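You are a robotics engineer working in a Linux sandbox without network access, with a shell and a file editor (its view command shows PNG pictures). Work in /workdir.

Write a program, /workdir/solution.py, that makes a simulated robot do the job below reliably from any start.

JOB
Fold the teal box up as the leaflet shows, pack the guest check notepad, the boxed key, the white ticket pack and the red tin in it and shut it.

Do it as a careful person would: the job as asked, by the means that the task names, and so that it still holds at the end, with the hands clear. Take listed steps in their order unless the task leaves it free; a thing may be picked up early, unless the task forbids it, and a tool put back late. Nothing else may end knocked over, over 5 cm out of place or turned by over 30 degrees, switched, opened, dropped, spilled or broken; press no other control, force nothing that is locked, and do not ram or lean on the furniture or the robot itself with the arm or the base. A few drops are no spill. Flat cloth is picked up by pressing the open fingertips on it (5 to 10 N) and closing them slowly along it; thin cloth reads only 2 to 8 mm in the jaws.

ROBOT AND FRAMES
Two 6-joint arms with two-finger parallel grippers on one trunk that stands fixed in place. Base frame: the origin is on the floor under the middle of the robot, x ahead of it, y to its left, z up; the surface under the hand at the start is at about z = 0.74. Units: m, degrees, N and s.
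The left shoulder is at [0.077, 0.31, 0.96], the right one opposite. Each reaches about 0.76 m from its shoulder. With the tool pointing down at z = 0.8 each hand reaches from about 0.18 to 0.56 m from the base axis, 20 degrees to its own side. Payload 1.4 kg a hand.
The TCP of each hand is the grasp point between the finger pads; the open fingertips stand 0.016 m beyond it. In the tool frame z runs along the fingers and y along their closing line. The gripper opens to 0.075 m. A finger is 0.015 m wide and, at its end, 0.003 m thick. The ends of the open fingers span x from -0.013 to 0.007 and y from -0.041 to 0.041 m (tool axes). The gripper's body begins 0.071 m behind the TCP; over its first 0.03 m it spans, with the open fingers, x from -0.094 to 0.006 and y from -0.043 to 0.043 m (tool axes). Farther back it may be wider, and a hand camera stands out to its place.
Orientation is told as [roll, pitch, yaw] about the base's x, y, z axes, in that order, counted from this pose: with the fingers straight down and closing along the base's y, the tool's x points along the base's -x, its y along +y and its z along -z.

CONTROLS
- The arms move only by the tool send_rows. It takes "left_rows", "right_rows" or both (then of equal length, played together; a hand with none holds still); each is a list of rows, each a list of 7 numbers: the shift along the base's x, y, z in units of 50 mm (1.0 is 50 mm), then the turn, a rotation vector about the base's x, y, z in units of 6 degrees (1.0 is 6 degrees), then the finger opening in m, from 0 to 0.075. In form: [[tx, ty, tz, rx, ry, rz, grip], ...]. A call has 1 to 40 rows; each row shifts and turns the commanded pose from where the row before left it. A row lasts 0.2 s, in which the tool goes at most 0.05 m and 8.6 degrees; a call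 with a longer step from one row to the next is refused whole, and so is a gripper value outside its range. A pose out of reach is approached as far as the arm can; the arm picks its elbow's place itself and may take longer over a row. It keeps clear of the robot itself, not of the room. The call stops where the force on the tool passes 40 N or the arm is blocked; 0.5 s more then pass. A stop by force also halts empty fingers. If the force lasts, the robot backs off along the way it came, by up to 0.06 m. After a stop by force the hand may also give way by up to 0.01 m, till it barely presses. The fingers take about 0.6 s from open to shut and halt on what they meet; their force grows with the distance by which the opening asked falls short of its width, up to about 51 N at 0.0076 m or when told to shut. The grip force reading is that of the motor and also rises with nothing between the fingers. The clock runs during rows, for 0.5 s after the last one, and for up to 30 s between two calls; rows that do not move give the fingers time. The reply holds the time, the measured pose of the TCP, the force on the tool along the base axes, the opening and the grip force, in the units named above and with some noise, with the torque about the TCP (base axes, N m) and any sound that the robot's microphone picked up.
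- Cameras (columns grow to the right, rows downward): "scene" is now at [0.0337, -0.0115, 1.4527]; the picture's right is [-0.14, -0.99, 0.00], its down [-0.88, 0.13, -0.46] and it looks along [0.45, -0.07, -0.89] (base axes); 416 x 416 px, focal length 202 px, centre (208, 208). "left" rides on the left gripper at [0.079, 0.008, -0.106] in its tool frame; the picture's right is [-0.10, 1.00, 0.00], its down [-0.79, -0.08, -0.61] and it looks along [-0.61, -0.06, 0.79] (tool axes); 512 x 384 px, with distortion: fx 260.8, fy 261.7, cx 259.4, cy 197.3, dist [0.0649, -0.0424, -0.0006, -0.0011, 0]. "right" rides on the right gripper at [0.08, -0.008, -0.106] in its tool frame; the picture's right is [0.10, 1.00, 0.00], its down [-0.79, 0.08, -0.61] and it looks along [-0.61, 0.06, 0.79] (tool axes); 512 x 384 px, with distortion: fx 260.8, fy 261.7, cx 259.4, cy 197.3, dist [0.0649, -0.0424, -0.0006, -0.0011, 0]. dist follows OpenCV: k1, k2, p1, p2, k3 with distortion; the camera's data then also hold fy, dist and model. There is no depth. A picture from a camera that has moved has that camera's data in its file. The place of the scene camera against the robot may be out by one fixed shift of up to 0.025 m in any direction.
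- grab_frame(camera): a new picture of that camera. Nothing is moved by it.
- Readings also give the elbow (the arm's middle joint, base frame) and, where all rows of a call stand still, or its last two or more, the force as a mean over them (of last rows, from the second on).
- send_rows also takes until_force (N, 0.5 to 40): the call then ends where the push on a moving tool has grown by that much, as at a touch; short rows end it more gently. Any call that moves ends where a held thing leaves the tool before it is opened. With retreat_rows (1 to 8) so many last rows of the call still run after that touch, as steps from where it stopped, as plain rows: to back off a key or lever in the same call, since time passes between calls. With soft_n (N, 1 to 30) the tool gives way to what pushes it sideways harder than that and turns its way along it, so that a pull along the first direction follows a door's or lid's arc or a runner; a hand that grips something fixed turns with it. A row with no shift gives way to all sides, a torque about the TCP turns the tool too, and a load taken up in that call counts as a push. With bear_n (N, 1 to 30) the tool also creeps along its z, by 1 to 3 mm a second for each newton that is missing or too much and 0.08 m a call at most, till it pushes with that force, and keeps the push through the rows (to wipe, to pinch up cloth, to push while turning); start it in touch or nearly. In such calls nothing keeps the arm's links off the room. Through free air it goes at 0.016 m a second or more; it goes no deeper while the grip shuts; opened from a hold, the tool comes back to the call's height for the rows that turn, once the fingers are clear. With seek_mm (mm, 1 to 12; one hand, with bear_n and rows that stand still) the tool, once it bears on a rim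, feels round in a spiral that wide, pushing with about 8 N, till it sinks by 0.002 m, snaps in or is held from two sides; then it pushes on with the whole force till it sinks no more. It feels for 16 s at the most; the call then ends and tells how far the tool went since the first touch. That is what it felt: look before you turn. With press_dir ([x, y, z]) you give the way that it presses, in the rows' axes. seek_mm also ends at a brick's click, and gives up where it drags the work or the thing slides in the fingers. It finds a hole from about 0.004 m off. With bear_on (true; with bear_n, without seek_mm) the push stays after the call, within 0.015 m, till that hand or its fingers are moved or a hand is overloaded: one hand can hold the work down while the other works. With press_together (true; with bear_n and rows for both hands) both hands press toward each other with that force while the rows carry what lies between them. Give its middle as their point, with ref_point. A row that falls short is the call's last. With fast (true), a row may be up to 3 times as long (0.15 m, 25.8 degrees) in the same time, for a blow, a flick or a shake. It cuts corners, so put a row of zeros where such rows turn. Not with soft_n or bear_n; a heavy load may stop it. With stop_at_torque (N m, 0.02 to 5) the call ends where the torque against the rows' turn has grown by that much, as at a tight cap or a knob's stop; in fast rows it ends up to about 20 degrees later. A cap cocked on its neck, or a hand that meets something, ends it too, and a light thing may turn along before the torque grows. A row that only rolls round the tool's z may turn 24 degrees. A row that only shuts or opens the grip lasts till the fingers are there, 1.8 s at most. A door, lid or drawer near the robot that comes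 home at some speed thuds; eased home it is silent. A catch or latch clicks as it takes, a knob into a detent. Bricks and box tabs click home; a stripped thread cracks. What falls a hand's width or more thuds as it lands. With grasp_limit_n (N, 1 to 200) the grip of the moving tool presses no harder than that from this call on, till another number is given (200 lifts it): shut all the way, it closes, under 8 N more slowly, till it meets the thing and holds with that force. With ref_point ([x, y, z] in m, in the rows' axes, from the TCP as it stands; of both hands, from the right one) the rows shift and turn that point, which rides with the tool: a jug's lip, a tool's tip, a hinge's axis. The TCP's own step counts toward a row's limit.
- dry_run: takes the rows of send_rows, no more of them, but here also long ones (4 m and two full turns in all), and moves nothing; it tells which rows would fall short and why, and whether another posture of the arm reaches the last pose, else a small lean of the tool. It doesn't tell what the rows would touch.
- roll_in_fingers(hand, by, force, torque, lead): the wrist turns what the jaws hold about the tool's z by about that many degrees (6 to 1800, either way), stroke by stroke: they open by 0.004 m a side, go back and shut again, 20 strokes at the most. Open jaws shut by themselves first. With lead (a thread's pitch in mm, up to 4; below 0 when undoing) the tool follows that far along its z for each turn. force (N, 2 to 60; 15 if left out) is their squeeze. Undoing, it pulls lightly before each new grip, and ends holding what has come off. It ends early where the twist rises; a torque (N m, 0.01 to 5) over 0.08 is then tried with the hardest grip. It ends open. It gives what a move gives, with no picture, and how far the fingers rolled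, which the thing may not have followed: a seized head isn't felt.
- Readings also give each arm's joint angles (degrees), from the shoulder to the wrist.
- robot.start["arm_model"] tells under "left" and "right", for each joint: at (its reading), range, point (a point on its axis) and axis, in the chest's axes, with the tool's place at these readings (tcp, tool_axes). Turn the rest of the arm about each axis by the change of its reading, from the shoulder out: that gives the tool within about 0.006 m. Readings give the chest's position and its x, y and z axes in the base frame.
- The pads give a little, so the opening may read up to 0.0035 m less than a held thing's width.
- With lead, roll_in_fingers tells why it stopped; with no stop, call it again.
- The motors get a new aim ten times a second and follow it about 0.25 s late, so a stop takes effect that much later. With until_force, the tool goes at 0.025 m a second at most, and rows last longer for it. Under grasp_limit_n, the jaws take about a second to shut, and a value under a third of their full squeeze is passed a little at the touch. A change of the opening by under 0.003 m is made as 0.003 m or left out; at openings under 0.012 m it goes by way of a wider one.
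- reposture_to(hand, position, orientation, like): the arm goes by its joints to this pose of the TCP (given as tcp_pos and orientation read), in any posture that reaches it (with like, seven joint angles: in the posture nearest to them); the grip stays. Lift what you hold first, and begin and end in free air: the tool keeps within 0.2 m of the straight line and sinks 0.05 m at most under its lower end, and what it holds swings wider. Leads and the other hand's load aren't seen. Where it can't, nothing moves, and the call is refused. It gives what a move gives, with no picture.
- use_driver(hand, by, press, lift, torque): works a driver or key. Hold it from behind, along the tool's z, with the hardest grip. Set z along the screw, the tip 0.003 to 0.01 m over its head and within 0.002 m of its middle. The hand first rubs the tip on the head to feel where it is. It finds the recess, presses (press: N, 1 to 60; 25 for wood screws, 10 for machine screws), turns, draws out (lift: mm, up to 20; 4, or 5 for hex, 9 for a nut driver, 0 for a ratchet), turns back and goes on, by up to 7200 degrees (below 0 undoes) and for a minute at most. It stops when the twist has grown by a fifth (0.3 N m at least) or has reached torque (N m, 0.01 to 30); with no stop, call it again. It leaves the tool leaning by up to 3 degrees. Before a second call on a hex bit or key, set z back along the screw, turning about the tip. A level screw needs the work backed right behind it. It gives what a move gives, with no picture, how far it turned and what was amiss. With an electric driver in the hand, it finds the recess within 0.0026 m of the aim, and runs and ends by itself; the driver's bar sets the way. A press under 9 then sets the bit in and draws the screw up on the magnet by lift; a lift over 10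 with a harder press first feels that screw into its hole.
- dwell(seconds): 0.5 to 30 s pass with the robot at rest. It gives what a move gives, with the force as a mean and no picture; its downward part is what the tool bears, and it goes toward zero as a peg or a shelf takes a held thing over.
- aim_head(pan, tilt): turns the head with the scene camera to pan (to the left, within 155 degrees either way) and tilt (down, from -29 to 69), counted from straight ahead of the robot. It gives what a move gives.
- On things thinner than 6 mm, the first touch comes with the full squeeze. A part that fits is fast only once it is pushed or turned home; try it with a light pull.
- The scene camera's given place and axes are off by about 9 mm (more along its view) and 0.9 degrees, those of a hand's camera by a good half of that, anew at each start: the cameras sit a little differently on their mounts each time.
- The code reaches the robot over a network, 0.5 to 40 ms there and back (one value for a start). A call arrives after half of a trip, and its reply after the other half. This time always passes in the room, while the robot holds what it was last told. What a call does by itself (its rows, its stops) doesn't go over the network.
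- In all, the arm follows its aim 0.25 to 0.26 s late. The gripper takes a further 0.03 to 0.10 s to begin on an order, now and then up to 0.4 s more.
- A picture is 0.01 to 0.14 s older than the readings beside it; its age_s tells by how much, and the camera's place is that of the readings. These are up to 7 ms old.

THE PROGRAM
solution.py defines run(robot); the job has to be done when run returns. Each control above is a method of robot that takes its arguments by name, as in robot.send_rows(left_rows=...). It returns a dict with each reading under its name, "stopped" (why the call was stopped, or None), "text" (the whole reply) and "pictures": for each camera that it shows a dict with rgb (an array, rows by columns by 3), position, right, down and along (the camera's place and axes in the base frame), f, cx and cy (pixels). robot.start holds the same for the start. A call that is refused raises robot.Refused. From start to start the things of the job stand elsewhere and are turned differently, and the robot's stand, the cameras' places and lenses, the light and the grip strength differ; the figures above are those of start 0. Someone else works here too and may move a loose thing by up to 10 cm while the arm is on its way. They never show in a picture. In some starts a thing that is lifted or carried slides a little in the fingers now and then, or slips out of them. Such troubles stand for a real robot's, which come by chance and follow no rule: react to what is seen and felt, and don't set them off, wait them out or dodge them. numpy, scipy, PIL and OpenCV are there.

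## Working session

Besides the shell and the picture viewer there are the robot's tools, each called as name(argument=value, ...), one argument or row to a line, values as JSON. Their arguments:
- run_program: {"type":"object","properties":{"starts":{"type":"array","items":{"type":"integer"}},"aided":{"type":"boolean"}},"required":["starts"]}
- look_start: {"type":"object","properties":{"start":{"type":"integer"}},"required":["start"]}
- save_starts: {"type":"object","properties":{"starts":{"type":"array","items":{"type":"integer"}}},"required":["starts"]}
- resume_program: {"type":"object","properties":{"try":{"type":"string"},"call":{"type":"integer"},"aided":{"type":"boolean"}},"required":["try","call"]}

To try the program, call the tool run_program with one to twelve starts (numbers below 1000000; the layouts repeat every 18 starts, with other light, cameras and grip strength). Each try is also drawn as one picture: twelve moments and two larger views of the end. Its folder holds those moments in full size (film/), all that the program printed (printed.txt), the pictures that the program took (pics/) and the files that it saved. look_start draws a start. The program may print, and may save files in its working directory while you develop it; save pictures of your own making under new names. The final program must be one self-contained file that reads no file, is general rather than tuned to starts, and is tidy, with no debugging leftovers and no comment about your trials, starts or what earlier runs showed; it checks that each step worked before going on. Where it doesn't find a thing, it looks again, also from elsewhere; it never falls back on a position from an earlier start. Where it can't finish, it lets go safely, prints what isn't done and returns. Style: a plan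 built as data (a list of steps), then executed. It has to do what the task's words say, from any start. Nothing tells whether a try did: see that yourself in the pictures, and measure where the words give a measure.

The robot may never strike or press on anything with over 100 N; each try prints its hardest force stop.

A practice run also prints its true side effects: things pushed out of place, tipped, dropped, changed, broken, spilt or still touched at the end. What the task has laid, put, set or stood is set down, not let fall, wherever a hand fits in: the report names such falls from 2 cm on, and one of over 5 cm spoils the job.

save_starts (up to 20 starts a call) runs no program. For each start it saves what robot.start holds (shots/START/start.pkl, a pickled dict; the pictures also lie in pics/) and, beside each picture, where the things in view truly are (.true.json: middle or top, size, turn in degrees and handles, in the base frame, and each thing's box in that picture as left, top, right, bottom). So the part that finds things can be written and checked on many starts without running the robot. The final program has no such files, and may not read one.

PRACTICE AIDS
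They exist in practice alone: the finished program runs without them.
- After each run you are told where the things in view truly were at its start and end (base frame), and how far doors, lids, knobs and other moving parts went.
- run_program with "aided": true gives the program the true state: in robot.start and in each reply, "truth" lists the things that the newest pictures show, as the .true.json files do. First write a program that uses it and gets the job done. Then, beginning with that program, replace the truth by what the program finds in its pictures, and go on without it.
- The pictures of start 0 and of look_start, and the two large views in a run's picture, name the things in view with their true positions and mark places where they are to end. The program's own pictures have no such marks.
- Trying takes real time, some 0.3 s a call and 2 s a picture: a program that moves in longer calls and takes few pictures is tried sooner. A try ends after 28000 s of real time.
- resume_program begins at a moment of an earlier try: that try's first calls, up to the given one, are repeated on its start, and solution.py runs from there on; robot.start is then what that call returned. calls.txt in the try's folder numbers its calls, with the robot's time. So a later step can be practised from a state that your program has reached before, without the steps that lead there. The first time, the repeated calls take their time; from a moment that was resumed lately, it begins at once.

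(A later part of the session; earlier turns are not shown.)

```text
truly, at the start (base frame, m): teal box middle [0.442, -0.293, 0.741], turned -3.0 degrees; guest check notepad middle [0.525, 0.176, 0.748], turned 109.0 degrees; teal box inside top [0.442, -0.292, 0.742], turned -3.0 degrees; boxed key middle [0.41, 0.143, 0.748], turned -101.0 degrees; white ticket pack middle [0.635, 0.149, 0.748], turned 20.0 degrees; red tin middle [0.408, 0.257, 0.748], turned 173.0 degrees; teal box left lid wing middle [0.332, -0.084, 0.741], turned to 0.0 degrees (shut 90.0, open 0.0); teal box left back ear middle [0.318, -0.186, 0.741], turned to 0.0 degrees (shut 90.0, open 0.0); teal box lid middle [0.451, -0.093, 0.741], turned to 0.0 degrees (shut 90.0, open 0.0); teal box back wall middle [0.446, -0.191, 0.741], turned to -0.0 degrees (shut 90.0, open 0.0); teal box left side middle [0.313, -0.288, 0.741], turned to 0.0 degrees (shut 90.0, open 0.0); teal box lid flap middle [0.455, 0.001, 0.741], turned to -0.0 degrees (shut 90.0, open 0.0); teal box left front ear middle [0.309, -0.389, 0.741], turned to -0.0 degrees (shut 90.0, open 0.0); teal box right lid wing middle [0.57, -0.095, 0.741], turned to 0.0 degrees (shut 90.0, open 0.0); teal box right back ear middle [0.575, -0.198, 0.741], turned to 0.0 degrees (shut 90.0, open 0.0); teal box front wall middle [0.437, -0.396, 0.741], turned to -0.0 degrees (shut 90.0, open 0.0)
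truly, at the end (base frame, m): red tin middle [0.42, -0.308, 0.766], turned -142.0 degrees; teal box left lid wing middle [0.353, -0.383, 0.772], turned to 92.8 degrees (shut 90.0, open 0.0); teal box left side middle [0.35, -0.388, 0.769], turned to 89.5 degrees (shut 90.0, open 0.0); teal box lid middle [0.435, -0.332, 0.794], turned to 93.8 degrees (shut 90.0, open 0.0); teal box wall top middle [0.474, -0.399, 0.796], turned to 86.6 degrees (shut 90.0, open 0.0); short divider middle [0.366, -0.625, 0.755], turned -90.0 degrees; teal box inner wall middle [0.473, -0.397, 0.769], turned to 92.7 degrees (shut 90.0, open 0.0); teal box lid flap middle [0.471, -0.394, 0.768], turned to 86.1 degrees (shut 90.0, open 0.0); teal box front wall middle [0.476, -0.401, 0.769], turned to 89.5 degrees (shut 90.0, open 0.0); teal box back wall middle [0.4, -0.271, 0.769], turned to 87.9 degrees (shut 90.0, open 0.0); short divider middle [0.4, -0.625, 0.755], turned -90.0 degrees; divider rest middle [0.4, -0.625, 0.746], turned -90.0 degrees; long divider middle [0.434, -0.625, 0.755], turned -90.0 degrees; teal box right lid wing middle [0.52, -0.286, 0.772], turned to 92.1 degrees (shut 90.0, open 0.0); teal box right side middle [0.525, -0.286, 0.769], turned to 89.5 degrees (shut 90.0, open 0.0); keepsake box lid middle [0.57, -0.608, 0.756], turned -90.0 degrees
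truly, parts that move: teal box left lid wing turns from 90 (shut) to 0 (open) degrees: 0 at the start, 0 to 156.4 on the way, 92.8 at the end; teal box left back ear turns from 90 (shut) to 0 (open) degrees: 0 at the start, -16.5 to 152.4 on the way, 88.7 at the end; teal box lid turns from 90 (shut) to 0 (open) degrees: 0 at the start, -1.4 to 93.8 on the way, 93.8 at the end; teal box back wall turns from 90 (shut) to 0 (open) degrees: -0 at the start, -0.8 to 90.4 on the way, 87.9 at the end; teal box left side turns from 90 (shut) to 0 (open) degrees: 0 at the start, 0 to 145.2 on the way, 89.5 at the end; teal box lid flap turns from 90 (shut) to 0 (open) degrees: -0 at the start, -0.1 to 113.5 on the way, 86.1 at the end; teal box left front ear turns from 90 (shut) to 0 (open) degrees: -0 at the start, -16.6 to 152.4 on the way, 89.6 at the end; teal box right lid wing turns from 90 (shut) to 0 (open) degrees: 0 at the start, 0 to 157.9 on the way, 92.1 at the end
done 696

start 1100: the program ran to its end; ended at 1482 s after 828 calls; force stops 0; side effects: none; picture: runs/099_start1100/film.png
truly, at the start (base frame, m): teal box middle [0.429, -0.271, 0.741], turned 21.0 degrees; guest check notepad middle [0.491, 0.124, 0.748], turned 7.0 degrees; teal box inside top [0.428, -0.27, 0.742], turned 21.0 degrees; boxed key middle [0.373, 0.098, 0.749], turned 131.0 degrees; white ticket pack middle [0.574, 0.023, 0.748], turned 139.0 degrees; red tin middle [0.671, 0.031, 0.748], turned -118.0 degrees; teal box lid flap middle [0.325, 0.006, 0.741], turned to -0.0 degrees (shut 90.0, open 0.0); teal box lid middle [0.358, -0.083, 0.741], turned to -0.0 degrees (shut 90.0, open 0.0); teal box left lid wing middle [0.246, -0.121, 0.741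], turned to -0.0 degrees (shut 90.0, open 0.0); teal box right lid wing middle [0.468, -0.038, 0.741], turned to 0.0 degrees (shut 90.0, open 0.0); teal box left back ear middle [0.273, -0.221, 0.741], turned to 0.0 degrees (shut 90.0, open 0.0); teal box back wall middle [0.393, -0.175, 0.741], turned to -0.0 degrees (shut 90.0, open 0.0); teal box left side middle [0.308, -0.316, 0.741], turned to -0.0 degrees (shut 90.0, open 0.0); teal box right back ear middle [0.513, -0.131, 0.741], turned to 0.0 degrees (shut 90.0, open 0.0); teal box left front ear middle [0.344, -0.411, 0.741], turned to -0.0 degrees (shut 90.0, open 0.0); teal box right side middle [0.549, -0.226, 0.741], turned to 0.0 degrees (shut 90.0, open 0.0)
truly, at the end (base frame, m): red tin middle [0.426, -0.303, 0.766], turned -95.0 degrees; teal box left side middle [0.34, -0.362, 0.769], turned to 89.5 degrees (shut 90.0, open 0.0); teal box left lid wing middle [0.345, -0.358, 0.772], turned to 95.7 degrees (shut 90.0, open 0.0); teal box wall top middle [0.456, -0.405, 0.796], turned to 87.9 degrees (shut 90.0, open 0.0); teal box lid middle [0.436, -0.33, 0.793], turned to 94.2 degrees (shut 90.0, open 0.0); teal box inner wall middle [0.456, -0.402, 0.769], turned to 91.3 degrees (shut 90.0, open 0.0); teal box front wall middle [0.457, -0.407, 0.769], turned to 89.5 degrees (shut 90.0, open 0.0); teal box back wall middle [0.417, -0.262, 0.769], turned to 87.9 degrees (shut 90.0, open 0.0); short divider middle [0.366, -0.678, 0.755], turned -90.0 degrees; short divider middle [0.4, -0.675, 0.755], turned -90.0 degrees; divider rest middle [0.4, -0.675, 0.746], turned -90.0 degrees; teal box right side middle [0.535, -0.309, 0.769], turned to 89.5 degrees (shut 90.0, open 0.0); long divider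 middle [0.434, -0.714, 0.755], turned -91.0 degrees
truly, parts that move: teal box lid flap turns from 90 (shut) to 0 (open) degrees: -0 at the start, -0.1 to 105.1 on the way, 85.8 at the end; teal box lid turns from 90 (shut) to 0 (open) degrees: -0 at the start, -2.8 to 94.2 on the way, 94.2 at the end; teal box left lid wing turns from 90 (shut) to 0 (open) degrees: -0 at the start, -0 to 161 on the way, 95.7 at the end; teal box right lid wing turns from 90 (shut) to 0 (open) degrees: 0 at the start, 0 to 160.5 on the way, 95.9 at the end; teal box left back ear turns from 90 (shut) to 0 (open) degrees: 0 at the start, -17.3 to 152.2 on the way, 88.5 at the end; teal box back wall turns from 90 (shut) to 0 (open) degrees: -0 at the start, -1.1 to 90.4 on the way, 87.9 at the end; teal box left side turns from 90 (shut) to 0 (open) degrees: -0 at the start, -0 to 145.4 on the way, 89.5 at the end; teal box right back ear turns from 90 (shut) to 0 (open) degrees: 0 at the start, -4.2 to 147.1 on the way, 90 at the end
693 Trying again: the box is no longer within reach.
done 828

start 1101: the program ran to its end; ended at 1243 s after 708 calls; force stops 0; side effects: none; picture: runs/099_start1101/film.png
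truly, at the start (base frame, m): teal box middle [0.401, -0.252, 0.741], turned 6.0 degrees; guest check notepad middle [0.553, 0.141, 0.748], turned -83.0 degrees; teal box inside top [0.401, -0.251, 0.742], turned 6.0 degrees; boxed key middle [0.367, 0.183, 0.748], turned -108.0 degrees; white ticket pack middle [0.571, 0.24, 0.748], turned 32.0 degrees; red tin middle [0.51, 0.055, 0.748], turned -13.0 degrees; teal box left lid wing middle [0.26, -0.062, 0.741], turned to 0.0 degrees (shut 90.0, open 0.0); teal box left back ear middle [0.262, -0.165, 0.741], turned to 0.0 degrees (shut 90.0, open 0.0); teal box lid middle [0.379, -0.052, 0.741], turned to 0.0 degrees (shut 90.0, open 0.0); teal box back wall middle [0.39, -0.15, 0.741], turned to -0.0 degrees (shut 90.0, open 0.0); teal box lid flap middle [0.369, 0.042, 0.741], turned to -0.0 degrees (shut 90.0, open 0.0); teal box left side middle [0.273, -0.266, 0.741], turned to 0.0 degrees (shut 90.0, open 0.0); teal box right lid wing middle [0.497, -0.036, 0.741], turned to 0.0 degrees (shut 90.0, open 0.0); teal box right back ear middle [0.517, -0.137, 0.741], turned to 0.0 degrees (shut 90.0, open 0.0); teal box right side middle [0.529, -0.238, 0.741], turned to 0.0 degrees (shut 90.0, open 0.0); teal box left front ear middle [0.284, -0.367, 0.741], turned to -0.0 degrees (shut 90.0, open 0.0)
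truly, at the end (base frame, m): teal box middle [0.415, -0.329, 0.741], turned 25.0 degrees; boxed key middle [0.426, -0.351, 0.75], turned 26.0 degrees; white ticket pack middle [0.424, -0.351, 0.766], turned -65.0 degrees; red tin middle [0.398, -0.298, 0.766], turned -53.0 degrees; teal box left lid wing middle [0.328, -0.368, 0.774], turned to 97.7 degrees (shut 90.0, open 0.0); teal box left side middle [0.323, -0.372, 0.769], turned to 89.4 degrees (shut 90.0, open 0.0); teal box left front ear middle [0.381, -0.425, 0.769], turned to 89.6 degrees (shut 90.0, open 0.0); teal box left back ear middle [0.319, -0.294, 0.769], turned to 89.6 degrees (shut 90.0, open 0.0); teal box wall top middle [0.446, -0.394, 0.796], turned to 87.7 degrees (shut 90.0, open 0.0); teal box lid middle [0.412, -0.324, 0.795], turned to 92.9 degrees (shut 90.0, open 0.0); short divider middle [0.266, -0.625, 0.755], turned -90.0 degrees; short divider middle [0.3, -0.625, 0.755], turned -90.0 degrees; teal box lid flap middle [0.443, -0.389, 0.771], turned to 87.0 degrees (shut 90.0, open 0.0); teal box inner wall middle [0.445, -0.392, 0.769], turned to 91.6 degrees (shut 90.0, open 0.0); teal box front wall middle [0.447, -0.396, 0.769], turned to 89.5 degrees (shut 90.0, open 0.0); long divider middle [0.334, -0.625, 0.755], turned -90.0 degrees
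truly, parts that move: teal box left lid wing turns from 90 (shut) to 0 (open) degrees: 0 at the start, 0 to 164.2 on the way, 97.7 at the end; teal box left back ear turns from 90 (shut) to 0 (open) degrees: 0 at the start, -22.8 to 152.3 on the way, 89.6 at the end; teal box lid turns from 90 (shut) to 0 (open) degrees: 0 at the start, -1.5 to 92.9 on the way, 92.9 at the end; teal box back wall turns from 90 (shut) to 0 (open) degrees: -0 at the start, -0.7 to 90.4 on the way, 87.9 at the end; teal box lid flap turns from 90 (shut) to 0 (open) degrees: -0 at the start, -0.1 to 104.5 on the way, 87 at the end; teal box left side turns from 90 (shut) to 0 (open) degrees: 0 at the start, 0 to 147.4 on the way, 89.4 at the end; teal box right lid wing turns from 90 (shut) to 0 (open) degrees: 0 at the start, 0 to 160.1 on the way, 95.6 at the end; teal box right back ear turns from 90 (shut) to 0 (open) degrees: 0 at the start, -6.9 to 145.8 on the way, 83.9 at the end
done 708
```

```bash
cd /workdir && ls && wc -l src/*.py && cat tmp/t5.py && grep -n "FAILED\|STEP" runs/099_start1087/dev.txt | head -40
```

```text
__pycache__
build.sh
dev.txt
final.sh
old
pics
runs
shots
solution.py
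src
start0
tmp
    92 src/body.py
    80 src/box.py
   105 src/calib.py
    56 src/cam.py
   174 src/dev.py
    31 src/e_drag.py
    32 src/e_dry.py
    18 src/e_push.py
    12 src/e_rows.py
    25 src/e_slip.py
     4 src/e_survey.py
    12 src/e_tmp.py
   166 src/fit.py
   481 src/fold.py
   289 src/job.py
   141 src/kin.py
   380 src/pack.py
    79 src/plan.py
   187 src/rig.py
   151 src/shut.py
   158 src/table.py
  2673 total
import sys,re,time; sys.path.insert(0,'tmp')
from lib import *
import numpy as np
G=load(*CORE,'dev.py'); globals().update(G)
np.set_printoptions(precision=3,suppress=True,linewidth=200)
def at(run,n):
    L=log(run); r=L[n-1]
    class R:
        start=r; Refused=KeyError
    job=Job(R()); 
    a=dict(r['after'])
    if not a['table']:
        a['table']=next(x['after']['table'] for x in L[n::-1] if x.get('after',{}).get('table'))
    restore(job,a); return job
if __name__=='__main__':
  for n in (618,621):
    job=at('097_start1042',n); name=TIN
    job.things[name]=level(*((.666,.077) if n==618 else (.667,.079)),-8)
    table, start = job.rig.table, job.things[name]
    box = table.distance([job.box.corners(n) for n in NAMES])
    taken = np.minimum(box, table.distance([footprint(n, T) for n, T in job.things.items() if n != name]))
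    goals = np.array([shifted(start, [*polar(far, bearing), 0]) for far in (.04, .07, .11, .15) for bearing in range(0, 360, 15)])
    swept = np.array([apply_all(start + share * (goals - start), top_points(name)) for share in np.linspace(0, 1, 6)])
    room = np.min([table.read(taken, swept), table.clearance(swept), table.inset(swept) - .01], 0).min(2)
    worths = np.max([job.merit(way, goals) for hand in HANDS for way in grip_ways(name, hand)], 0) + 300 * np.minimum(room[-1], .025)
    worths += 100 * np.minimum(table.read(box, swept[-1]).min(1), .06) - 20 * np.linalg.norm((goals - start)[:, :2, 3], axis=1)
    free = np.flatnonzero((room.min(0) >= np.minimum(room[0], .012)) & (room[-1] > .012))
    t=time.time()
    for i,k in enumerate(free[np.argsort(-worths[free])]):
        ways=list(drag_ways(job, name, (goals[k] - start)[:3, 3]))
        if ways or i<3: print(i,(goals[k]-start)[:2,3],round(worths[k],1),len(ways),max([round(job.merit(w)[0],1) for w in ways],default=None))
    print(time.time()-t)
1:#0 STEP 0 find the box t=0
2:#36 STEP 1 find the things t=76
7:#41 STEP 2 fold up one side t=76
10:#42 FAILED no hand gets at the boxed key
14:#44 FAILED no hand gets at the boxed key
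54:#151 STEP 3 turn the box so that its lid is on the left t=260
55:#151 STEP 4 fold up the other side t=260
60:#156 FAILED no hand gets at the boxed key
66:#161 FAILED no hand gets at the boxed key
72:#166 FAILED no hand gets at the boxed key
78:#171 FAILED no hand gets at the boxed key
```

```bash
cd /workdir && cat src/pack.py
```

```text
# Where the things go: two on the floor of the box, the small ones on top of them.
SLOTS = {NOTEPAD: (0, .033, CARD), KEY: (0, -.025, CARD), TICKETS: (0, -.025, CARD + THICK), TIN: (0, .033, CARD + THICK)}


def top_points(name):
    length, width = SIZES[name]
    return block(np.linspace(-.5, .5, int(length / .01) + 2) * length, np.linspace(-.5, .5, 4) * width, (THICK,))


def inside(box, T):
    x, y, _ = apply(inv(box.T), T[:3, 3])
    return box.angles['front'] > 80 and abs(x) < HX and abs(y) < HY


def stowed(box, name, T):
    """Whether a thing lies in the tray and leaves room for the wings and the flap."""
    x, y, _ = apply(inv(box.T) @ T, top_points(name)).T
    return inside(box, T) and abs(x).max() < .092 and -.061 < y.min() and y.max() < HY + .004


def search(job, name, view, middle, span):
    """The best match for a thing, and its score: on the table near a point, or in the tray once it has been brought there."""
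    table, mat, box = job.rig.table, job.mats[view.camera], job.box

    def in_tray(points):
        return (abs(apply(inv(box.T), points)[..., :2]) < (HX - .012, HY - .012)).all(-1) & (box.angles['front'] > 80)

    def off_table(points):
        return 9 * ((table.inset(points) < -.005) | (points[..., 0] > .78) | in_tray(points)) + .4 * table.read(table.clutter, points)

    finds = [find_thing(view, mat, box, name, np.array([*middle[:2], TABLE]), span, off_table)]
    if name in job.brought:
        finds.append(find_thing(view, mat, box, name, box.T[:3, 3] + SLOTS[name][2] * EZ, HX, lambda points: 9 * ~in_tray(points) - .25))
    note('spot', job, name, view, finds)
    return max(finds, key=lambda find: find[1])


def spot(job, name, hand):
    """Looks for a thing from the hand over it. Notes where it is, and tells whether it was seen."""
    T, score = search(job, name, job.rig.look(hand), job.things[name][:3, 3], .12)
    if score > .7:
        job.things[name] = T
    return score > .7


def overviews(rig):
    """Pictures of the whole table: from the head, then from the hands."""
    for pan, tilt in HEAD_POSES:
        rig.aim_head(pan, tilt)
        yield rig.look('scene')
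    for hand, y in (('left', .15), ('right', -.2)):
        for x, lean in ((.36, 0), (.46, 25)):
            rig.travel({hand: frame(leaning(hand, (x, y), lean, 0, 0), (x, y, 1.0))}, grip={hand: OPEN}, rest=2)
            yield rig.look(hand)
        rig.park(hand)


def locate(job, name):
    """Finds a thing anywhere on the table, looking from one place after the other till it is sure."""
    job.rig.park(*HANDS)
    finds = []
    for view in overviews(job.rig):
        finds.append(search(job, name, view, (.48, -.08), .42))
        if finds[-1][1] > 1.05:
            break
    job.rig.park(*HANDS)
    job.rig.aim_head(*HEAD_POSES[0])
    T, score = max(finds, key=lambda find: find[1])
    if score < .8:
        raise Failed(f'the {name} was not found')
    job.things[name] = T


def grip_ways(name, hand):
    """The ways to take a thing across its width, in its own frame."""
    spare = max(SIZES[name][0] / 2 - .022, 0)
    for slant, along, spin in itertools.product(range(-30, 31, 10), {0, -spare / 2, spare / 2}, range(0, 360, 30 if name == TIN else 180)):
        G = tip_pose(rot(EZ, spin) @ rot(EY, -slant) @ DOWN, [along, 0, .002 + .007 * np.sin(np.radians(abs(slant)))])
        yield Way(slant, hand, [G, shifted(G, .06 * EZ)], abs(slant) / 5 + 200 * abs(along))


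def drag_ways(job, name, shift):
    """The ways to hook the shut fingers over a thing's far edge and draw it along."""
    start, points = job.things[name], around(job, name)
    half = SIZES[name][0] / 2 if name == TIN else np.min(np.array(SIZES[name]) / 2 / (abs(unit(shift) @ start[:3, :2]) + 1e-6))
    for hand, beyond, lean, spin in itertools.product(HANDS, (.014, .007, .002), (10, 30, 42, 49, 55), (90, -90, 60, -60, 0)):
        point = start[:3, 3] - unit(shift) * (half + beyond) + (THICK - .6 * beyond) * EZ
        T = tip_pose(leaning(hand, point, lean, 0, spin), point)
        poses = [T, shifted(T, .04 * EZ), shifted(T, shift + beyond * unit(shift))]
        if job.rig.room(hand, np.array(poses), gap=0).min() > 0 and job.rig.table.inset(point) > .01:
            cost = lean / 15 - 600 * beyond + 4 * (abs(spin) == 60)
            yield Way(shift, hand, poses, cost, clear_of(points, [*poses, shifted(T, shift / 2)], 0), gap=0)


def around(job, name):
    """Points of the box and of the other things."""
    return np.vstack([rim_points(job.box, above=.008)] + [apply(T, top_points(n)) for n, T in job.things.items() if n != name])


def taken_ground(job, name, outlines=()):
    """How far each place on the table is from the box, from the other things and from these outlines."""
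    others = [footprint(n, T) for n, T in job.things.items() if n != name]
    return job.rig.table.distance([*job.outlines_at([job.box.T]), *others, *outlines])


def open_spots(job, name, margin, outlines=()):
    """Places on the table for a thing that keep off the box, off the other things and off these outlines."""
    table = job.rig.table
    spots = np.array([level(x, y, yaw) for x in np.arange(table.front + .04, .62, .025)
                      for y in np.arange(-.16, table.left - .03, .025) for yaw in range(0, 360, 30)])
    points = apply_all(spots, top_points(name))
    free = table.read(taken_ground(job, name, outlines), points).min(1) > margin
    return spots[free & (table.inset(points).min(1) > .015) & (table.clearance(points).min(1) > .02)]


def off_lid(job, place, way):
    """By how many millimetres more than it must the hand keeps off the raised lid on its way down to a thing."""
    return clear_of(raised_lid(job.box), [shifted(place @ way.poses[0], z * EZ) for z in (0, .03, .06)], OPEN) - 10


def holds(job, name, start):
    """The ways to take a thing at a place, each with its merit."""
    points = around(job, name)
    for way in (way for hand in HANDS for way in grip_ways(name, hand)):
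        merit = job.merit(way, start[None])[0]
        room = min(clear_of(points, start @ way.poses, opening(job, name)), off_lid(job, start, way)) if merit > -50 else -1
        if room > 0:
            yield way, min(merit, room + 5)


def fits(job, name, way, goal):
    """Whether the hand has room to set a thing down at a goal. Slanted back, it would come to rest on the rim of the box."""
    poses = [shifted(goal @ way.poses[0], z * EZ) for z in (0, .03, .06)]
    return clear_of(around(job, name), poses, SIZES[name][1] + .006) > max(-way.how / 2 - 9, -4) and off_lid(job, goal, way) > 0


def plan_carry(job, name, goals, worths):
    """The best way to carry a thing to one of the goals, and that goal; or None."""
    options = []
    for way, first in holds(job, name, job.things[name]) if len(goals) else ():
        merits = np.minimum(job.merit(way, goals), first) + worths
        options += [(merits[k], way, goals[k]) for k in np.argsort(-merits)[:6] if merits[k] > -50]
    for merit, way, goal in sorted(options, key=lambda option: -option[0]):
        if fits(job, name, way, goal):
            note('carry', job, name, merit, way, goal)
            return way, goal


def opening(job, name):
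    """How wide the fingers open round a thing: in the box there is little room beside it."""
    return min(SIZES[name][1] + (.01 if inside(job.box, job.things[name]) else .024), OPEN)


def fly(job, hand, T, **options):
    """Takes a hand to a pose, as low as the box lets it."""
    rims = rim_points(job.box)
    track = np.array(job.rig.route(hand, T, TABLE + .07))[:, :2, 3]
    near = np.linalg.norm(rims[:, None, :2] - track, axis=2).min(1) < .13
    job.rig.travel({hand: T}, height=rims[near, 2].max(initial=TABLE + .025) + .05, rest=2, **options)


def approach(job, name, hand, T, gap):
    """Brings the hand over a thing and looks again. Gives how the thing lies against where it was thought to lie, or None
    if it has gone. Where the head has twice seen it and the hand twice has not, the head is believed."""
    rig, before = job.rig, job.things[name]
    rig.park(*(other for other in HANDS if other != hand))
    fly(job, hand, T, grip={hand: gap})
    if not spot(job, name, hand):
        again = np.linalg.norm(job.missed.get(name, np.inf) - before[:3, 3]) < .015
        job.missed[name] = before[:3, 3]
        return (np.zeros(3), 0) if again else None
    change, job.things[name] = inv(before) @ job.things[name], before
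    turn = 0 if name == TIN else (yaw_of(change) + 90) % 180 - 90
    if np.linalg.norm(change[:2, 3]) < .04 and abs(turn) < 15:
        return change[:3, 3], turn


def lower(job, hand, T, beyond):
    job.rig.move({hand: [shifted(T, .015 * EZ)]}, step=.025)
    job.rig.move({hand: [shifted(T, -beyond * EZ)]}, step=.006, rest=2)


def off_centre(job, name, way):
    """By how much the hand's last picture shows a held thing to sit ahead of where it should, along its length, beyond all doubt."""
    held = job.rig.pose(way.hand) @ inv(way.poses[0])
    T, score = find_thing(job.views[-1], job.mats[way.hand], job.box, name, held[:3, 3], .025, lambda points: 0)
    along = apply(inv(held), T[:3, 3])[0]
    note('held', job, name, round(along, 3), round(score, 2))
    return (along - np.clip(along, -.006, .006)) * (score > .55)


def set_down(job, name, way, goal):
    rig, hand = job.rig, way.hand
    fly(job, hand, goal @ way.poses[1])
    if inside(job.box, goal):
        job.brought.add(name)
        slot = inv(job.box.T) @ goal
        job.observe(hand)
        goal = job.box.T @ slot
        if name == KEY:
            way = Way(way.how, hand, frame(None, -off_centre(job, name, way) * EX) @ way.poses)
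        if rig.room(hand, goal @ way.poses).min() < 0:
            raise Failed('the box is no longer within reach')
        fly(job, hand, goal @ way.poses[1])
    if rig.gap(hand) < SIZES[name][1] - .006:
        return False
    T = goal @ way.poses[0]
    lower(job, hand, T, .006)
    rig.move({}, grip={hand: min(rig.gap(hand) + .009, OPEN)}, rest=1)
    job.things[name] = goal
    rig.move({hand: [shifted(T, z * EZ) for z in (.02, .09)]}, step=.03, rest=2)
    return spot(job, name, hand) and (stowed(job.box, name, job.things[name]) or not inside(job.box, goal))


def carry(job, name, way, goal):
    """Picks a thing up and sets it down at the goal. Tells whether it is known where the thing lies afterwards."""
    rig, hand, width = job.rig, way.hand, SIZES[name][1]
    seen = approach(job, name, hand, job.things[name] @ way.poses[1], opening(job, name))
    if seen is None:
        return False
    (shift, turn), ahead = seen, unit(way.poses[0][:3, 0] * (1, 1, 0))
    doubtful = np.clip(np.dot(shift, ahead), *np.array([-.001, .001]) * abs(way.how))
    start = job.things[name] = job.things[name] @ frame(rot(EZ, turn), shift - doubtful * ahead)
    T = start @ way.poses[0]
    rig.move({hand: [shifted(T, .05 * EZ)]})
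    lower(job, hand, T, .002)
    rig.move({}, grip={hand: 0}, grasp_limit_n=25, rest=2)
    if abs(rig.gap(hand) - width + .001) > .005:
        rig.move({}, grip={hand: opening(job, name)}, rest=1)
        return False
    try:
        return set_down(job, name, way, goal)
    except Failed:
        if abs(rig.gap(hand) - width + .001) < .005:
            set_down(job, name, way, start)
        raise


def plan_drag(job, name):
    """The way to draw a thing to where it is best gripped, or None."""
    table, start = job.rig.table, job.things[name]
    goals = np.array([shifted(start, [*polar(far, bearing), 0]) for far in (.04, .07, .11, .15) for bearing in range(0, 360, 15)])
    swept = np.array([apply_all(start + share * (goals - start), top_points(name)) for share in np.linspace(0, 1, 6)])
    room = np.min([table.read(taken_ground(job, name), swept), table.clearance(swept), table.inset(swept) - .01], 0).min(2)
    off_box = table.read(table.distance(job.outlines_at([job.box.T])), swept[-1]).min(1)
    worths = np.max([job.merit(way, goals) for hand in HANDS for way in grip_ways(name, hand)], 0) + 300 * np.minimum(room[-1], .025)
    worths += 100 * np.minimum(off_box, .06) - 20 * np.linalg.norm((goals - start)[:, :2, 3], axis=1)
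    free = np.flatnonzero((room.min(0) >= np.minimum(room[0], .012)) & (room[-1] > .012) & (worths > -50))
    options = [(job.merit(way)[0] + worths[k], way, k) for k in free[np.argsort(-worths[free])[:24]]
               for way in drag_ways(job, name, (goals[k] - start)[:3, 3])]
    gripped = functools.lru_cache(None)(lambda k: any(merit > 0 for _, merit in holds(job, name, goals[k])))
    return next((way for merit, way, k in sorted(options, key=lambda option: -option[0]) if merit > -50 and gripped(k)), None)


def drag(job, name):
    """Draws a thing that no hand can grip to where one can. Each time that it stays behind, the fingers reach farther over it."""
    rig, start, way = job.rig, job.things[name], plan_drag(job, name)
    note('choose', job, f'the {name}', way)
    if way is None:
        raise Failed(f'no hand gets at the {name}')
    hand, ahead = way.hand, unit(way.how)
    seen = approach(job, name, hand, way.poses[1], .03)
    if seen is not None:
        in_vain = sum(np.linalg.norm((before - start)[:3, 3]) < .015 for before in job.dragged)
        job.dragged.append(start)
        T = shifted(way.poses[0], start[:3, :3] @ seen[0] / 2 - min(.005 * in_vain, .02) * ahead)
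        rig.move({hand: [shifted(T, .02 * EZ)]}, grip={hand: 0}, grasp_limit_n=25, rest=1)
        rig.make_up(hand, shifted(T, .02 * EZ))
        rig.move({hand: [shifted(rig.target(hand), -.024 * EZ)]}, step=.006, rest=2)
        path = [loaded(hand, P, 2 * ahead - 5 * EZ) for P in np.linspace(T, shifted(way.poses[2], .01 * ahead), 6)]
        if rig.move({hand: path[:1]}, step=.008, rest=1):
            rig.move({hand: path[1:]}, step=.007, rest=2)
        rig.move({hand: [shifted(rig.pose(hand), z * EZ - .004 * ahead) for z in (.005, .07)]})
    return False


def shift_thing(job, name, plan):
    """Carries a thing as planned, or with no plan draws it nearer; then makes sure where it is."""
    if not (carry(job, name, *plan) if plan else drag(job, name)):
        locate(job, name)
        job.observe()


def clear_away(job, outlines, names=tuple(SLOTS)):
    """Sets aside those of these things that lie on any of the outlines or too near it."""
    table = job.rig.table
    swept = table.distance(outlines)

    def in_the_way(name):
        return name in job.loose_things() and table.read(swept, apply(job.things[name], top_points(name))).min() < .004

    def aside(name):
        spots = open_spots(job, name, .018, outlines)
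        effort = 10 * np.linalg.norm((spots - job.things[name])[:, :2, 3], axis=1) + 50 * np.maximum(spots[:, 0, 3] - .46, 0)
        return spots, 60 * np.minimum(table.read(swept, spots[:, :3, 3]), .12) - effort

    for name in filter(in_the_way, names):
        locate(job, name)
        for _ in range(4):
            if in_the_way(name):
                shift_thing(job, name, plan_carry(job, name, *aside(name)))
        job.rig.park(*HANDS)
        job.observe()


def clear_lane(job, name):
    """Sets aside what lies between a thing and the middle of the table between the arms."""
    start = job.things[name]
    lane = [footprint(name, shifted(start, share * ((.38, .08, TABLE) - start[:3, 3])), .025) for share in np.linspace(0, 1, 9)]
    clear_away(job, lane, [other for other in SLOTS if other != name])


def slots(box, name):
    return np.array([box.T @ frame(rot(EZ, turn), SLOTS[name]) for turn in range(0, 360, 30 if name == TIN else 180)])


def pack_ways(box, name):
    return [Way(way, 'right', slot @ way.poses, way.cost) for slot in slots(box, name) for way in grip_ways(name, 'right')]


def easy_ways(box):
    return [way for way in pack_ways(box, KEY) if way.cost < 3]


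def lay_ready(job):
    """Lays the box where it can be both packed and shut."""
    arrange(job, easy_ways(job.box), shut_ways(job.box), brace_ways(job.box), aside=40)


def slide_aside(job, _):
    arrange(job, easy_ways(job.box), aside=200)


def relay_spots(job, name):
    """Places between the arms, and how well the right hand gets a thing from each of them into the box."""
    spots = open_spots(job, name, .035)
    spots = spots[spots[:, 1, 3] < .13]
    apart = np.linalg.norm(spots[:, None, :2, 3] - rim_points(job.box, above=.03)[:, :2], axis=2).min(1)
    goals, onward = slots(job.box, name), np.full(len(spots), -199.0)
    for way in sorted(grip_ways(name, 'right'), key=lambda way: way.cost):
        if any(fits(job, name, way, goal) for goal in goals[job.merit(way, goals) > -5]):
            merits = job.merit(way, spots)
            for k in np.flatnonzero((merits > np.maximum(onward + 2, -50)) & (apart < .22)):
                merits[k] -= 100 * (off_lid(job, spots[k], way) < 8)
            onward = np.where(merits > onward + 2, merits, onward)
    for T in job.relayed.get(name, ()):
        onward -= 15 * (np.linalg.norm((spots - T)[:, :3, 3], axis=1) < .03)
    return spots, onward + 100 * np.minimum(apart, .15)


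def plan_packing(job, name):
    """Straight into the box, or else to a place between the arms: rather not to one from where it did not get on before."""
    plan = plan_carry(job, name, slots(job.box, name), 0)
    if plan is None:
        job.relayed.setdefault(name, []).append(job.things[name])
    return plan or plan_carry(job, name, *relay_spots(job, name))


def pack(job, name):
    """Puts a thing in the box, by way of a place between the arms if the hand that reaches it does not reach the box.
    If the box or another thing is in the way, it is moved aside. A thing that lies awry in the box is set right if the fingers
    fit beside it."""
    job.rig.park(*HANDS)
    job.observe()
    arrange(job, easy_ways(job.box))
    locate(job, name)
    for tries_left in range(8, 0, -1):
        if stowed(job.box, name, job.things[name]):
            return
        plan = plan_packing(job, name)
        if inside(job.box, job.things[name]) and (plan is None or tries_left == 1):
            return
        for make_room in (slide_aside, clear_lane):
            if plan is None and (any(holds(job, name, job.things[name])) or plan_drag(job, name) is None):
                make_room(job, name)
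                plan = plan_packing(job, name)
        shift_thing(job, name, plan)
    raise Failed(f'the {name} did not get into the box')
```

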